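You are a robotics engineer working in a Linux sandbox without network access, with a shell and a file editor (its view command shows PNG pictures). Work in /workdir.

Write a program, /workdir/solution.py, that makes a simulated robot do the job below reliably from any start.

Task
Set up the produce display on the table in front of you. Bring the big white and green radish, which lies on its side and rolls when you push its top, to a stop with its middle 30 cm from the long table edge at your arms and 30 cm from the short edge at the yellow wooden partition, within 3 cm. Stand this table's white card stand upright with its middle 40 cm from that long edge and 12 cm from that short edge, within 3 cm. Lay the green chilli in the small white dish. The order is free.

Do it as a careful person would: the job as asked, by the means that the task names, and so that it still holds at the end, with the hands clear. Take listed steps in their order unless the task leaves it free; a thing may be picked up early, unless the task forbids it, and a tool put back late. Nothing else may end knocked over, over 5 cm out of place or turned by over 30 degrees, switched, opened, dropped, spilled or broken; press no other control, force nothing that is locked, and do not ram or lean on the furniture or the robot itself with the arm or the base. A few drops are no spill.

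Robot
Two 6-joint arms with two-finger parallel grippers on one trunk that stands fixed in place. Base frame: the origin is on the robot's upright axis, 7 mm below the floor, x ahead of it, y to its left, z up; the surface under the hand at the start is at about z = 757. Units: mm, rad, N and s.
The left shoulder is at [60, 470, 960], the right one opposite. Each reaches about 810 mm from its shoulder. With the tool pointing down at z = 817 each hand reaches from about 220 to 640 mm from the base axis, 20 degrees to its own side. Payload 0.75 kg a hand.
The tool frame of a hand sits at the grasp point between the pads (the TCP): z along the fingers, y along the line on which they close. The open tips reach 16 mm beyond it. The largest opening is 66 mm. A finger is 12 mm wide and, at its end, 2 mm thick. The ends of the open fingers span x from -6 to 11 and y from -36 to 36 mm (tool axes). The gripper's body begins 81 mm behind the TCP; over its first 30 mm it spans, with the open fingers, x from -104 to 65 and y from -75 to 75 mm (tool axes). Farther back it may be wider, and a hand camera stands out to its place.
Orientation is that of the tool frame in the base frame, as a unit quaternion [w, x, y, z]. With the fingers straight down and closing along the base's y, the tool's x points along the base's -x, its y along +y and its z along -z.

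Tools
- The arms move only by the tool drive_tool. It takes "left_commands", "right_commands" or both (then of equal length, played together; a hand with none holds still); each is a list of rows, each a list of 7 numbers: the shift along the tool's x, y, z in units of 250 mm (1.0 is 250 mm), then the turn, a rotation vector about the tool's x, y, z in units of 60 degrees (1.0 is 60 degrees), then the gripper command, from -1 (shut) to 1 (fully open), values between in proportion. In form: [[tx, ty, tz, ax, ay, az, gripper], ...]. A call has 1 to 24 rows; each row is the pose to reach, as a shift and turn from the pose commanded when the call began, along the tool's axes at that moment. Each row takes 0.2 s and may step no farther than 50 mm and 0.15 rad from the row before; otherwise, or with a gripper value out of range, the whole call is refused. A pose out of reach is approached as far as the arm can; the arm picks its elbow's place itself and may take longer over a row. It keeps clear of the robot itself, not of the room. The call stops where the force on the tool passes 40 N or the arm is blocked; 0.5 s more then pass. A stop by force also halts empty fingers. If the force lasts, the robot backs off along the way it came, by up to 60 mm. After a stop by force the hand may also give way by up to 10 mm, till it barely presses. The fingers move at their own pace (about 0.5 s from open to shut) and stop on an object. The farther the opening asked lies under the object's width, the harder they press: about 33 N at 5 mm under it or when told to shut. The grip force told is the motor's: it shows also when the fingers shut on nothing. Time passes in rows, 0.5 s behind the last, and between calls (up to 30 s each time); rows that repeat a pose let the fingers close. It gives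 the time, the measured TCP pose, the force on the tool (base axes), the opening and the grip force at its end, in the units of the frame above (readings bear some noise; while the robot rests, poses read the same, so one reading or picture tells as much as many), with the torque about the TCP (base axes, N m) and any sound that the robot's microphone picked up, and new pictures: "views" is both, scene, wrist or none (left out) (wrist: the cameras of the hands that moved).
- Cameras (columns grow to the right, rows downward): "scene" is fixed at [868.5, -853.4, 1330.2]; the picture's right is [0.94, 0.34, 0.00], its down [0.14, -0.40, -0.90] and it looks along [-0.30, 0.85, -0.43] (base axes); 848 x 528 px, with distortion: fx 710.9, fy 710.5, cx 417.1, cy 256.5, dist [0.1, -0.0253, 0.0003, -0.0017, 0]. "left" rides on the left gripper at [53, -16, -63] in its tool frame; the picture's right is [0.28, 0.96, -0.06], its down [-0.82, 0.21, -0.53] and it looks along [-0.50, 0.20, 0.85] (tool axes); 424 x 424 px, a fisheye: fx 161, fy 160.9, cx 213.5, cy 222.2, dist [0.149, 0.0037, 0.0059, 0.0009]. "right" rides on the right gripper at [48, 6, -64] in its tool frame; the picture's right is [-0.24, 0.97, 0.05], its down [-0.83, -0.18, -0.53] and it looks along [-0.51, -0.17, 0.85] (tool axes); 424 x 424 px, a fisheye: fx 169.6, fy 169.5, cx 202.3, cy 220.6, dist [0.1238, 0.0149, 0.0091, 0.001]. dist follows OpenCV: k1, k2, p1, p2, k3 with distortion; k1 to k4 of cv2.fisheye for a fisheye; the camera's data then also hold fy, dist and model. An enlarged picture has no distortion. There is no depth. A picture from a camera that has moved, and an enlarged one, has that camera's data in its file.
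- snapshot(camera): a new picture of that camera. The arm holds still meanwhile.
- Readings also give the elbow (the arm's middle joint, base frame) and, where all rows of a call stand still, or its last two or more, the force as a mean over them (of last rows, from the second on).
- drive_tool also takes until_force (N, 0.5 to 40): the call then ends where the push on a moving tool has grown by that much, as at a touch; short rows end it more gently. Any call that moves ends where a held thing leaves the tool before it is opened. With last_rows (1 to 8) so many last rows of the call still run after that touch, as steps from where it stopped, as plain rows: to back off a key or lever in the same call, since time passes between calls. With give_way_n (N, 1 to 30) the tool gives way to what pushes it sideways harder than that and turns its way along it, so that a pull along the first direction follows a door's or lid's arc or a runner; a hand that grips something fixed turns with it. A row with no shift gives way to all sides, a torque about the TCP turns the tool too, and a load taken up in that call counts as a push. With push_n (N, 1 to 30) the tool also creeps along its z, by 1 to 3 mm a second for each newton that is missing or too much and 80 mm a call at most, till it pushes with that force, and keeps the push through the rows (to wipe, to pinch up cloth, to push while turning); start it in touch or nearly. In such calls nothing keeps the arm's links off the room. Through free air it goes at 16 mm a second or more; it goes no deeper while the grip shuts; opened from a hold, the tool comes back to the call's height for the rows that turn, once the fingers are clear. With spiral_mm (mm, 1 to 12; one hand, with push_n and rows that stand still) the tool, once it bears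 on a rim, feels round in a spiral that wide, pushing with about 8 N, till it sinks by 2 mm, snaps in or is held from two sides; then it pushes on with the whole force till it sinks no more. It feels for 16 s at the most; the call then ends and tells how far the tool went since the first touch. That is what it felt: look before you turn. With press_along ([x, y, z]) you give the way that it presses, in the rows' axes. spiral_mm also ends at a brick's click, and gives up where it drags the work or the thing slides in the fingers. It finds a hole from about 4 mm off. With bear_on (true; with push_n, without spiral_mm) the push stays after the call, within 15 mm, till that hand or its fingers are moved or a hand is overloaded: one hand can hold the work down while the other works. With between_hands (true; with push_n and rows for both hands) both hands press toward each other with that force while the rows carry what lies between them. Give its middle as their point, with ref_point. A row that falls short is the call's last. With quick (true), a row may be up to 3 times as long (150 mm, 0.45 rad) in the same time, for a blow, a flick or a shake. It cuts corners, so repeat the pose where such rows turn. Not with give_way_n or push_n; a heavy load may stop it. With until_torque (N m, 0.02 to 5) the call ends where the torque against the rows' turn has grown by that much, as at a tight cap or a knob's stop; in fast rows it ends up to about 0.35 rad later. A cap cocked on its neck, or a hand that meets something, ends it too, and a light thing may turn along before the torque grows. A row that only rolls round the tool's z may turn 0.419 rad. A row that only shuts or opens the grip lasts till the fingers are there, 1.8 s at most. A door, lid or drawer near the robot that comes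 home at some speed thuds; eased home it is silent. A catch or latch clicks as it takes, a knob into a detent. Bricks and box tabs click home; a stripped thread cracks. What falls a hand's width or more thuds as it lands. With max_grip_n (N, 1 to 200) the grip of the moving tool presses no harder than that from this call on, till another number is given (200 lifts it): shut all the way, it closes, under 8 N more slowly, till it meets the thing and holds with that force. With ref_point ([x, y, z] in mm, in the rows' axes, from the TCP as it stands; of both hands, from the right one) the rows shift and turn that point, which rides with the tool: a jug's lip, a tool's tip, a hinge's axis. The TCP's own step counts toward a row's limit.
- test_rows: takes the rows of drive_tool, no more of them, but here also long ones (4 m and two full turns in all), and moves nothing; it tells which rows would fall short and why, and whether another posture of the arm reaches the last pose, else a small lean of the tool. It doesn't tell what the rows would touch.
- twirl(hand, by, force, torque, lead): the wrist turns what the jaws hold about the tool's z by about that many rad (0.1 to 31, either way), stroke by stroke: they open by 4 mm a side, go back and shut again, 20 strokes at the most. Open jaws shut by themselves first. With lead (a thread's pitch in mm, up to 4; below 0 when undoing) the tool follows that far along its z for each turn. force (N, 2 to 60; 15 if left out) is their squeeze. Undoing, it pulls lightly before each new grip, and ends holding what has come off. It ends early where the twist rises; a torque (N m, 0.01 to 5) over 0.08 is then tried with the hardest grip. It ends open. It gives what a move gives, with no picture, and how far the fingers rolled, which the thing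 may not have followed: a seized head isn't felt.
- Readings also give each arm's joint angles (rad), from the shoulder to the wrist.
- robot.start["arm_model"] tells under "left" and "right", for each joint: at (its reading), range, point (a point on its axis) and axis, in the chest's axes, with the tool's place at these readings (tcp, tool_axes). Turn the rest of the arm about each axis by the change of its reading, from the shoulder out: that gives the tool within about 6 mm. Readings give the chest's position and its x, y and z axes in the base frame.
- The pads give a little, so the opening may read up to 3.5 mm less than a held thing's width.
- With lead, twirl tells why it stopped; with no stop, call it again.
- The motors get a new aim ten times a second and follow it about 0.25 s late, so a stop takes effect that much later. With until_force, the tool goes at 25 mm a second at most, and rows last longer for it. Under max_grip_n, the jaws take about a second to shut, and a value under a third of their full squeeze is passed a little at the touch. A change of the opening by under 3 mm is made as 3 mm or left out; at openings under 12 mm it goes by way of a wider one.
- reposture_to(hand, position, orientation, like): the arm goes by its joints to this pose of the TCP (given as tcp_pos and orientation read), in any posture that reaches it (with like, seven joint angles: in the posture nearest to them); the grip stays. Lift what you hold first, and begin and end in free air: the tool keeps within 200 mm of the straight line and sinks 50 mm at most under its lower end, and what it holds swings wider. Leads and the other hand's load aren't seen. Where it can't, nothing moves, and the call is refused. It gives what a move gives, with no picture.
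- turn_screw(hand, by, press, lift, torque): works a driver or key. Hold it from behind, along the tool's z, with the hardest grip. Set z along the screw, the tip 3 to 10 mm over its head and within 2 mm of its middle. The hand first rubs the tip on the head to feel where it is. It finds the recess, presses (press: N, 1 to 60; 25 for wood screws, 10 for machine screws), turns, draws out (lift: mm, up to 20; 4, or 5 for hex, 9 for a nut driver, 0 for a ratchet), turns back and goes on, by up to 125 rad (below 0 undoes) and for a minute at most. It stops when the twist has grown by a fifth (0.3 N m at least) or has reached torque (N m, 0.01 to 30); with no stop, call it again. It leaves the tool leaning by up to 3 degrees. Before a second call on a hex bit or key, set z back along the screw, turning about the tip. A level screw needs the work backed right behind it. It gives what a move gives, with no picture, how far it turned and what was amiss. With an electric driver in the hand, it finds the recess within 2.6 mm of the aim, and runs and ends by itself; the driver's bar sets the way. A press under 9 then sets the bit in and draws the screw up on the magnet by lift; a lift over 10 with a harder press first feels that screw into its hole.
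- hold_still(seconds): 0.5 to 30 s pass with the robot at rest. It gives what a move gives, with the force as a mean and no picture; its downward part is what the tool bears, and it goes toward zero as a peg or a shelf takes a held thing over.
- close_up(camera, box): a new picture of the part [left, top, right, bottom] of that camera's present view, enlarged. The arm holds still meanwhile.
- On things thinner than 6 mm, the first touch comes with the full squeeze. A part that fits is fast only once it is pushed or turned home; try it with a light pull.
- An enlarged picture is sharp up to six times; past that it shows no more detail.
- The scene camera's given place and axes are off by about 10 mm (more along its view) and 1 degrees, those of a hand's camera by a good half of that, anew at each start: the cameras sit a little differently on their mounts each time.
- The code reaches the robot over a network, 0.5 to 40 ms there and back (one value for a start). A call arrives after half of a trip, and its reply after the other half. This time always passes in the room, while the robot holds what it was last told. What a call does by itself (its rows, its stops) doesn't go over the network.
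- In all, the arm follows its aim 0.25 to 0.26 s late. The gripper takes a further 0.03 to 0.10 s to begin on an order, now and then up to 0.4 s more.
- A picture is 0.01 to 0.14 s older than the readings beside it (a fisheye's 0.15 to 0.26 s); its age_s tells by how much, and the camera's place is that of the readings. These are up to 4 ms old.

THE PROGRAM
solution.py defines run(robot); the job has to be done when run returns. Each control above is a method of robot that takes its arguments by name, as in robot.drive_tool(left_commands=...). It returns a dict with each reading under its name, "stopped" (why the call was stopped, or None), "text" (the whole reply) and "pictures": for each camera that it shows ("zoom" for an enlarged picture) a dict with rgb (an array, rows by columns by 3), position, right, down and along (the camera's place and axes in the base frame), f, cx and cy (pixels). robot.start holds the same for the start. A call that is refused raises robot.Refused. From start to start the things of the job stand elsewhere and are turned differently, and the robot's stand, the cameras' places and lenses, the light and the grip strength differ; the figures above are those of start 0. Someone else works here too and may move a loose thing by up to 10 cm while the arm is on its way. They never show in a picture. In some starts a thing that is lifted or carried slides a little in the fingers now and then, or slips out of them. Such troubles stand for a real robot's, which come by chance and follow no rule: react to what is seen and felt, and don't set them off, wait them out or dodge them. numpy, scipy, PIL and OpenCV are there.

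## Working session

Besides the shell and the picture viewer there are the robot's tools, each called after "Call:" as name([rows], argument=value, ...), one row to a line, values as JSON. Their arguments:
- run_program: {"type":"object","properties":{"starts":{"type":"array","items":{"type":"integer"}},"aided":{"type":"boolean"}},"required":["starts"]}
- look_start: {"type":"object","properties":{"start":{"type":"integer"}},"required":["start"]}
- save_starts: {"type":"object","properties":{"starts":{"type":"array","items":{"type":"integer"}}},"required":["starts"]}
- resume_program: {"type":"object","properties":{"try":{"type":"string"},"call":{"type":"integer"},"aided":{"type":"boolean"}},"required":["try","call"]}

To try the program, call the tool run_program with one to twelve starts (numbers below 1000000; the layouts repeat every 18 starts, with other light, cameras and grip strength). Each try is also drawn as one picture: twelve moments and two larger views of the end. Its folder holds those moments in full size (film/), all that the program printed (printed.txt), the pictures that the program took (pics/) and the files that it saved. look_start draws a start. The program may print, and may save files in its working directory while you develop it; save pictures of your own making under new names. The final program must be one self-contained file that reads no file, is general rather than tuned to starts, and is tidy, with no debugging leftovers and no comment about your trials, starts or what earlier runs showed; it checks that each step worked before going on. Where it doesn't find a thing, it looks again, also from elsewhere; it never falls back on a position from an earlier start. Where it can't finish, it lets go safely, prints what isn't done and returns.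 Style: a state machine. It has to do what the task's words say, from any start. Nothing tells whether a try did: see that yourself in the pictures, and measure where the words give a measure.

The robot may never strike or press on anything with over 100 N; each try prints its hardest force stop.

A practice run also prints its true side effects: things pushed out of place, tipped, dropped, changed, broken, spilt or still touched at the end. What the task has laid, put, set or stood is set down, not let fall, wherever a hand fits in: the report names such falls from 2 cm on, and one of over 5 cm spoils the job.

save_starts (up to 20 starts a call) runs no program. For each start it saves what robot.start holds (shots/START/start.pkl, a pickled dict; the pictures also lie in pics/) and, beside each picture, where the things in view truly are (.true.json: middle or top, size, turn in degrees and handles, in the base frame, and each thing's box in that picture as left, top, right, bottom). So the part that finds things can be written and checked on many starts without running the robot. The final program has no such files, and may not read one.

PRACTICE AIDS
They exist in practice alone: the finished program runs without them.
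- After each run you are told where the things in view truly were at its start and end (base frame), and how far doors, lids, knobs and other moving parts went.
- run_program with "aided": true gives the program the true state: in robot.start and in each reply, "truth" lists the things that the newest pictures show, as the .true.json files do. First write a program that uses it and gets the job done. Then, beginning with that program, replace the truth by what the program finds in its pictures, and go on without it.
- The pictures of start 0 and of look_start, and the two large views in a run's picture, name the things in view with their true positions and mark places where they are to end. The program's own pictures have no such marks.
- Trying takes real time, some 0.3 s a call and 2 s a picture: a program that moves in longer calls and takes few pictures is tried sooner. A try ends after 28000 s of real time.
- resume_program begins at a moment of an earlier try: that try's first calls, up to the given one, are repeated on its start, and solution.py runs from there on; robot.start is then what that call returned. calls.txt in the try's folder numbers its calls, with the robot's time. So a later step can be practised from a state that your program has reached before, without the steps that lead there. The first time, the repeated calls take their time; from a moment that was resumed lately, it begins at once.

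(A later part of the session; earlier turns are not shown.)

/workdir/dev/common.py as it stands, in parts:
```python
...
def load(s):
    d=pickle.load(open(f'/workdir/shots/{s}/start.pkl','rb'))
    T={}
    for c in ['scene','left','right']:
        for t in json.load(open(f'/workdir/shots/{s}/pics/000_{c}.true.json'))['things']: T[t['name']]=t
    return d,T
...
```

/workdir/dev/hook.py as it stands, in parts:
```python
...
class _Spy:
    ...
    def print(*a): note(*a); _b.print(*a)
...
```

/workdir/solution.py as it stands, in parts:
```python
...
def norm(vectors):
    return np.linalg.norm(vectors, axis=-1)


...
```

Call:
run_program(starts=[23856,24775,25694,26613,27532,28451,29370,30289,31208,32127,33046,33965])

```text
start 23856: the program ran to its end; ended at 322 s after 197 calls; force stops 0; side effects: none; picture: runs/024_start23856/film.png
truly, at the start (base frame, mm): radish middle [425.0, -3.0, 794.0], turned 2.0 degrees; table two inner end top [653.0, 122.0, 748.0], turned -178.0 degrees; card stand middle [701.0, 298.0, 839.0], turned 8.0 degrees; green chilli middle [327.0, -219.0, 754.0], turned -148.0 degrees; side dish middle [321.0, 226.0, 762.0], turned 73.0 degrees
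truly, at the end (base frame, mm): radish middle [556.0, 88.0, 794.0], turned 3.0 degrees; table two inner end top [653.0, 122.0, 748.0], turned -178.0 degrees; card stand middle [657.0, 271.0, 839.0], turned 7.0 degrees; green chilli middle [308.0, 226.0, 773.0], turned -180.0 degrees; side dish middle [321.0, 226.0, 762.0], turned 73.0 degrees
Done: the radish is 5 mm from its place.
Done: the card is 3 mm from its place.
Done: the chilli is 15 mm from its place.

start 24775: the program ran to its end; ended at 290 s after 179 calls; force stops 0; side effects: none; picture: runs/024_start24775/film.png
truly, at the start (base frame, mm): radish middle [392.0, -77.0, 799.0], turned 10.0 degrees; table two inner end top [562.0, 87.0, 753.0], turned -176.0 degrees; card stand middle [669.0, 272.0, 846.0], turned 23.0 degrees; green chilli middle [329.0, -183.0, 759.0], turned 41.0 degrees; side dish middle [315.0, 227.0, 767.0], turned -56.0 degrees
truly, at the end (base frame, mm): radish middle [470.0, 47.0, 799.0], turned 13.0 degrees; table two inner end top [562.0, 87.0, 753.0], turned -176.0 degrees; card stand middle [564.0, 237.0, 846.0], turned 22.0 degrees; green chilli middle [325.0, 227.0, 778.0], turned -1.0 degrees; side dish middle [315.0, 227.0, 767.0], turned -56.0 degrees; laminated card middle [452.0, 653.0, 754.0], turned -1.0 degrees
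Done: the radish is 7 mm from its place.
Done: the card is 3 mm from its place.
Done: the chilli is 7 mm from its place.

start 25694: the program ran to its end; ended at 308 s after 185 calls; force stops 0; side effects: none; picture: runs/024_start25694/film.png
truly, at the start (base frame, mm): radish middle [469.0, -60.0, 794.0], turned 13.0 degrees; table two inner end top [659.0, 120.0, 753.0], turned 179.0 degrees; card stand middle [730.0, 257.0, 839.0], turned 5.0 degrees; green chilli middle [409.0, -220.0, 759.0], turned -132.0 degrees; side dish middle [334.0, 225.0, 766.0], turned 110.0 degrees
truly, at the end (base frame, mm): radish middle [557.0, 85.0, 794.0], turned 19.0 degrees; table two inner end top [659.0, 120.0, 753.0], turned 179.0 degrees; card stand middle [667.0, 267.0, 839.0], turned 5.0 degrees; green chilli middle [345.0, 225.0, 777.0], turned 179.0 degrees; side dish middle [334.0, 225.0, 766.0], turned 110.0 degrees
Done: the radish is 10 mm from its place.
Done: the card is 3 mm from its place.
Done: the chilli is 17 mm from its place.

start 26613: the program ran to its end; ended at 324 s after 204 calls; force stops 0; side effects: none; picture: runs/024_start26613/film.png
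truly, at the start (base frame, mm): radish middle [413.0, -21.0, 797.0], turned 14.0 degrees; table two inner end top [676.0, 139.0, 750.0], turned -175.0 degrees; card stand middle [628.0, 353.0, 839.0], turned 15.0 degrees; green chilli middle [402.0, -247.0, 756.0], turned 19.0 degrees; side dish middle [333.0, 205.0, 764.0], turned -62.0 degrees
truly, at the end (base frame, mm): radish middle [580.0, 101.0, 797.0], turned 15.0 degrees; table two inner end top [676.0, 139.0, 750.0], turned -175.0 degrees; card stand middle [673.0, 288.0, 839.0], turned 14.0 degrees; green chilli middle [345.0, 202.0, 775.0], turned -4.0 degrees; side dish middle [333.0, 205.0, 764.0], turned -61.0 degrees
Done: the radish is 5 mm from its place.
Done: the card is 4 mm from its place.
Done: the chilli is 12 mm from its place.

start 27532: the program ran to its end; ended at 324 s after 210 calls; force stops 0; side effects: none; picture: runs/024_start27532/film.png
truly, at the start (base frame, mm): radish middle [452.0, 30.0, 787.0], turned 2.0 degrees; table two inner end top [622.0, 138.0, 745.0], turned -178.0 degrees; card stand middle [594.0, 320.0, 834.0], turned 8.0 degrees; green chilli middle [416.0, -161.0, 751.0], turned -46.0 degrees; side dish middle [313.0, 184.0, 759.0], turned -161.0 degrees; table two cutlery drawer middle [506.0, -755.0, 650.0], slid to 0.0 (shut 0.0, open 240.0); tissue box middle [746.0, -649.0, 794.0], turned 18.0 degrees
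truly, at the end (base frame, mm): radish middle [524.0, 106.0, 787.0], turned 1.0 degrees; table two inner end top [622.0, 138.0, 745.0], turned -178.0 degrees; card stand middle [629.0, 286.0, 834.0], turned 7.0 degrees; green chilli middle [324.0, 187.0, 771.0], turned 0.0 degrees; side dish middle [313.0, 184.0, 759.0], turned -161.0 degrees
truly, parts that move: table two cutlery drawer slides from 0 (shut) to 240 (open) mm: 0 at the start, 0 to 0 on the way, 0 at the end
Done: the radish is 7 mm from its place.
Done: the card is 5 mm from its place.
Done: the chilli is 10 mm from its place.

start 28451: the program ran to its end; ended at 306 s after 193 calls; force stops 0; side effects: none; picture: runs/024_start28451/film.png
truly, at the start (base frame, mm): radish middle [365.0, -58.0, 798.0], turned 7.0 degrees; table two inner end top [636.0, 76.0, 753.0], turned 177.0 degrees; card stand middle [698.0, 244.0, 842.0], turned 3.0 degrees; green chilli middle [484.0, -171.0, 759.0], turned 156.0 degrees; side dish middle [343.0, 124.0, 767.0], turned 136.0 degrees; grill cover middle [612.0, -389.0, 762.0], turned 177.0 degrees
truly, at the end (base frame, mm): radish middle [536.0, 52.0, 798.0], turned 8.0 degrees; table two inner end top [636.0, 76.0, 753.0], turned 177.0 degrees; card stand middle [652.0, 225.0, 842.0], turned 2.0 degrees; green chilli middle [357.0, 126.0, 779.0], turned 176.0 degrees; side dish middle [343.0, 124.0, 767.0], turned 136.0 degrees
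Done: the radish is 7 mm from its place.
Done: the card is 1 mm from its place.
Done: the chilli is 17 mm from its place.

start 29370: the program ran to its end; ended at 314 s after 198 calls; force stops 0; side effects: none; picture: runs/024_start29370/film.png
truly, at the start (base frame, mm): radish middle [375.0, 84.0, 789.0], turned 23.0 degrees; table two inner end top [618.0, 153.0, 747.0], turned -173.0 degrees; card stand middle [681.0, 305.0, 840.0], turned 13.0 degrees; green chilli middle [343.0, -137.0, 753.0], turned -163.0 degrees; side dish middle [336.0, 292.0, 761.0], turned -155.0 degrees; laminated card middle [481.0, 713.0, 747.0], turned 1.0 degrees
truly, at the end (base frame, mm): radish middle [527.0, 111.0, 789.0], turned 23.0 degrees; table two inner end top [618.0, 153.0, 747.0], turned -173.0 degrees; card stand middle [607.0, 303.0, 840.0], turned 12.0 degrees; green chilli middle [354.0, 290.0, 773.0], turned 180.0 degrees; side dish middle [336.0, 292.0, 761.0], turned -155.0 degrees
Done: the radish is 2 mm from its place.
Done: the card is 0 mm from its place.
Done: the chilli is 21 mm from its place.

start 30289: the program ran to its end; ended at 243 s after 160 calls; force stops 0; side effects: none; picture: runs/024_start30289/film.png
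truly, at the start (base frame, mm): radish middle [364.0, 3.0, 799.0], turned -6.0 degrees; table two inner end top [599.0, -3.0, 756.0], turned 174.0 degrees; card stand middle [620.0, 104.0, 849.0], turned 0.0 degrees; green chilli middle [278.0, -143.0, 763.0], turned 115.0 degrees; side dish middle [323.0, 127.0, 771.0], turned 131.0 degrees
truly, at the end (base frame, mm): radish middle [502.0, -27.0, 799.0], turned -6.0 degrees; table two inner end top [599.0, -3.0, 756.0], turned 174.0 degrees; card stand middle [619.0, 139.0, 849.0], turned -1.0 degrees; green chilli middle [328.0, 116.0, 783.0], turned 113.0 degrees; side dish middle [323.0, 127.0, 771.0], turned 131.0 degrees
Done: the radish is 3 mm from its place.
Done: the card is 6 mm from its place.
Done: the chilli is 18 mm from its place.

start 31208: the program ran to its end; ended at 310 s after 191 calls; force stops 0; side effects: none; picture: runs/024_start31208/film.png
truly, at the start (base frame, mm): radish middle [375.0, 42.0, 782.0], turned 4.0 degrees; table two inner end top [567.0, 82.0, 741.0], turned -176.0 degrees; card stand middle [568.0, 198.0, 828.0], turned 10.0 degrees; green chilli middle [433.0, -149.0, 748.0], turned 118.0 degrees; side dish middle [311.0, 224.0, 755.0], turned 159.0 degrees; laminated card middle [456.0, 647.0, 741.0], turned -1.0 degrees
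truly, at the end (base frame, mm): radish middle [471.0, 47.0, 782.0], turned 2.0 degrees; table two inner end top [567.0, 82.0, 741.0], turned -176.0 degrees; card stand middle [569.0, 233.0, 828.0], turned 9.0 degrees; green chilli middle [321.0, 221.0, 767.0], turned 178.0 degrees; side dish middle [312.0, 224.0, 755.0], turned 159.0 degrees; laminated card middle [456.0, 647.0, 741.0], turned -1.0 degrees
Done: the radish is 8 mm from its place.
Done: the card is 2 mm from its place.
Done: the chilli is 16 mm from its place.

start 32127: the program ran to its end; ended at 247 s after 145 calls; force stops 0; side effects: none; picture: runs/024_start32127/film.png
truly, at the start (base frame, mm): radish middle [424.0, -46.0, 789.0], turned -3.0 degrees; table two inner end top [581.0, 33.0, 743.0], turned 177.0 degrees; card stand middle [601.0, 228.0, 833.0], turned 3.0 degrees; green chilli middle [336.0, -184.0, 749.0], turned 147.0 degrees; side dish middle [312.0, 117.0, 756.0], turned -98.0 degrees
truly, at the end (base frame, mm): radish middle [490.0, 8.0, 789.0], turned -3.0 degrees; table two inner end top [581.0, 33.0, 743.0], turned 177.0 degrees; card stand middle [597.0, 183.0, 833.0], turned 3.0 degrees; green chilli middle [321.0, 128.0, 768.0], turned -139.0 degrees; side dish middle [313.0, 117.0, 756.0], turned -97.0 degrees; laminated card middle [536.0, 607.0, 743.0], turned -8.0 degrees
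Done: the radish is 5 mm from its place.
Done: the card is 2 mm from its place.
Done: the chilli is 19 mm from its place.

start 33046: the program ran to its end; ended at 340 s after 200 calls; force stops 0; side effects: none; picture: runs/024_start33046/film.png
truly, at the start (base frame, mm): radish middle [383.0, -11.0, 789.0], turned 2.0 degrees; table two inner end top [640.0, 94.0, 746.0], turned 178.0 degrees; card stand middle [759.0, 297.0, 836.0], turned 17.0 degrees; green chilli middle [325.0, -255.0, 753.0], turned -87.0 degrees; side dish middle [345.0, 137.0, 760.0], turned -36.0 degrees
truly, at the end (base frame, mm): radish middle [542.0, 69.0, 789.0], turned 1.0 degrees; table two inner end top [640.0, 94.0, 746.0], turned 178.0 degrees; card stand middle [653.0, 244.0, 836.0], turned 15.0 degrees; green chilli middle [331.0, 141.0, 772.0], turned -2.0 degrees; side dish middle [346.0, 137.0, 760.0], turned -36.0 degrees
Done: the radish is 6 mm from its place.
Done: the card is 1 mm from its place.
Done: the chilli is 22 mm from its place.

start 33965: the program ran to its end; ended at 319 s after 197 calls; force stops 0; side effects: none; picture: runs/024_start33965/film.png
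truly, at the start (base frame, mm): radish middle [388.0, 203.0, 800.0], turned -19.0 degrees; table two inner end top [693.0, 168.0, 757.0], turned 173.0 degrees; card stand middle [747.0, 314.0, 847.0], turned -1.0 degrees; green chilli middle [399.0, -105.0, 763.0], turned 22.0 degrees; side dish middle [403.0, 397.0, 771.0], turned -98.0 degrees
truly, at the end (base frame, mm): radish middle [592.0, 147.0, 800.0], turned -19.0 degrees; table two inner end top [693.0, 168.0, 757.0], turned 173.0 degrees; card stand middle [720.0, 314.0, 847.0], turned -2.0 degrees; green chilli middle [419.0, 396.0, 783.0], turned -2.0 degrees; side dish middle [403.0, 397.0, 771.0], turned -98.0 degrees
Done: the radish is 7 mm from its place.
Done: the card is 2 mm from its place.
Done: the chilli is 17 mm from its place.
```

```bash
cd /workdir && cat > dev/fin.py <<'EOF'
import numpy as np,glob,json,cv2
D={12828:((618,153,-173),(527,111),(607,301),(324,291),(336,292)),
13747:((599,-3,174),(502,-26),(622,148),(324,115),(323,127)),
14666:((567,82,-176),(479,45),(566,233),(322,221),(312,224)),
15585:((581,33,177),(486,12),(601,182),(322,124),(312,117)),
16504:((640,94,178),(540,64),(653,245),(357,136),(346,137)),
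17423:((693,167,173),(596,150),(720,314),(414,395),(403,397)),
18342:((653,70,-180),(559,38),(657,216),(372,193),(361,194)),
19261:((677,111,-177),(583,77),(677,260),(359,198),(348,199)),
20180:((595,175,-175),(501,138),(588,323),(330,241),(318,241)),
21099:((577,-481,138),(485,-439),(684,-372),(481,-232),(481,-221)),
22018:((637,64,-179),(540,32),(643,212),(396,214),(377,214)),
22937:((641,32,175),(545,10),(662,178),(338,93),(332,82)),
23856:((653,122,-178),(556,88),(657,271),(308,226),(321,226)),
24775:((562,87,-176),(470,47),(564,237),(325,227),(315,227)),
25694:((659,120,179),(557,85),(667,267),(345,225),(334,225)),
26613:((676,139,-175),(580,101),(673,288),(345,202),(333,205)),
27532:((622,138,-178),(524,106),(629,286),(324,187),(313,184)),
28451:((636,76,177),(536,52),(652,225),(357,126),(343,124)),
29370:((618,153,-173),(527,111),(607,303),(354,290),(336,292)),
30289:((599,-3,174),(502,-27),(619,139),(328,116),(323,127)),
31208:((567,82,-176),(471,47),(569,233),(321,221),(312,224)),
32127:((581,33,177),(490,8),(597,183),(321,128),(313,117)),
33046:((640,94,178),(542,69),(653,244),(331,141),(346,137)),
33965:((693,168,173),(592,147),(720,314),(419,396),(403,397))}
ims=[];E=[]
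for k,(t,r,c,h,d) in D.items():
    a=np.radians(t[2]-180); R=np.array([[np.cos(a),-np.sin(a)],[np.sin(a),np.cos(a)]]); o=np.array(t[:2])
    E.append([np.linalg.norm(x) for x in (R.T@(r-o)-[-100,-35],R.T@(c-o)-[0,145],np.array(h)-d)])
    run=glob.glob(f'runs/02[34]_start{k}')[0]; best=None
    for j in sorted(glob.glob(run+'/pics/*.json'))[-4:]:
        m=json.load(open(j)); v=np.r_[d,775]-m['position']; l=np.array([m['right'],m['down'],m['along']])@v
        th=np.arctan2(np.hypot(*l[:2]),l[2]); u=l[:2]/np.hypot(*l[:2])*th*np.polyval([*m['dist'][::-1],1],th*th)*m['f']+[m['cx'],m['cy']]
        s=np.linalg.norm(v)+2*np.hypot(*v[:2])
        if u.min()>50 and u.max()<374 and (best is None or s<best[0]): best=(s,j,u.astype(int))
    _,j,u=best; im=cv2.resize(cv2.imread(j[:-4]+'png')[u[1]-50:u[1]+50,u[0]-50:u[0]+50],(200,200),interpolation=cv2.INTER_CUBIC)
    cv2.putText(im,str(k),(3,14),0,.5,(255,255,255)); ims.append(im)
print(np.round(E).astype(int).T); print('max',np.max(E,0).round(1))
cv2.imwrite('out/final_dishes.png',np.vstack([np.hstack(ims[i:i+6]) for i in range(0,24,6)]))
EOF
python dev/fin.py; cmp solution.py runs/024_start33965/solution.py && cmp solution.py runs/023_start12828/solution.py && echo same; grep -n "#" solution.py | grep -v -- "-----"; grep -n "print(" solution.py
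```

```text
[[ 6  6 11 11  2  9  7  7  7  6  5  8  5  6  2  6  7  6  6  6  7 12  7  3]
 [ 8 10 11 13 10 10  4  9  7 10  9  9 10 13  6 11 12  9  9  5 14 10  9 10]
 [12 12 10 12 11 11 11 11 12 11 19 13 13 10 11 12 11 14 18 12  9 14 16 16]]
max [11.7 13.7 19. ]
same
47:# Reach to keep in reserve: in a nearly straight arm, joint friction reads as a large force.
49:# In the base frame: where the left hand waits, and a place that both hands reach.
142:# Convex parts, whose outlines are fitted to the pictures.
149:# Points on the surfaces, for keeping clear.
161:# Fingers, camera and body of a hand, in its tool frame.
578:    # Seen edge-on, the card's size can't be told from its distance, so a known size is kept.
1013:# Where the hands look from before the table is known: x, y (mirrored for the right hand) and height.
1015:# Later looks: hand, the place looked at, height, how far to stay back, and the turn of the wrist.
1255:            # It lies aslant there, so it has to rise farther to clear the rim.
1051:                print(f"Setback in {state.__name__}: {trouble}")
1330:                print(f"Not done: the {name} or its place wasn't found.")
1332:                print(f"{'Done' if miss <= allowed else 'Not done'}: the {name} is {miss:.0f} mm from its place.")
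```

View /workdir/out/final_dishes.png

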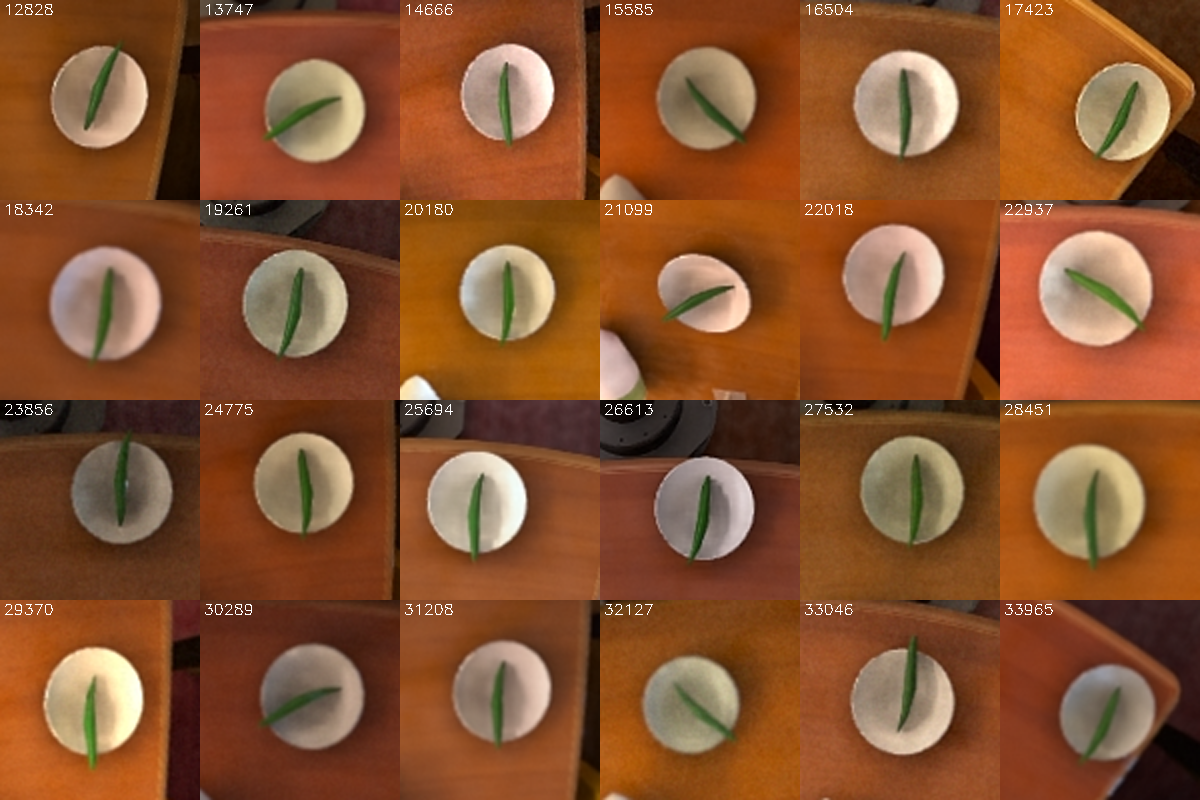

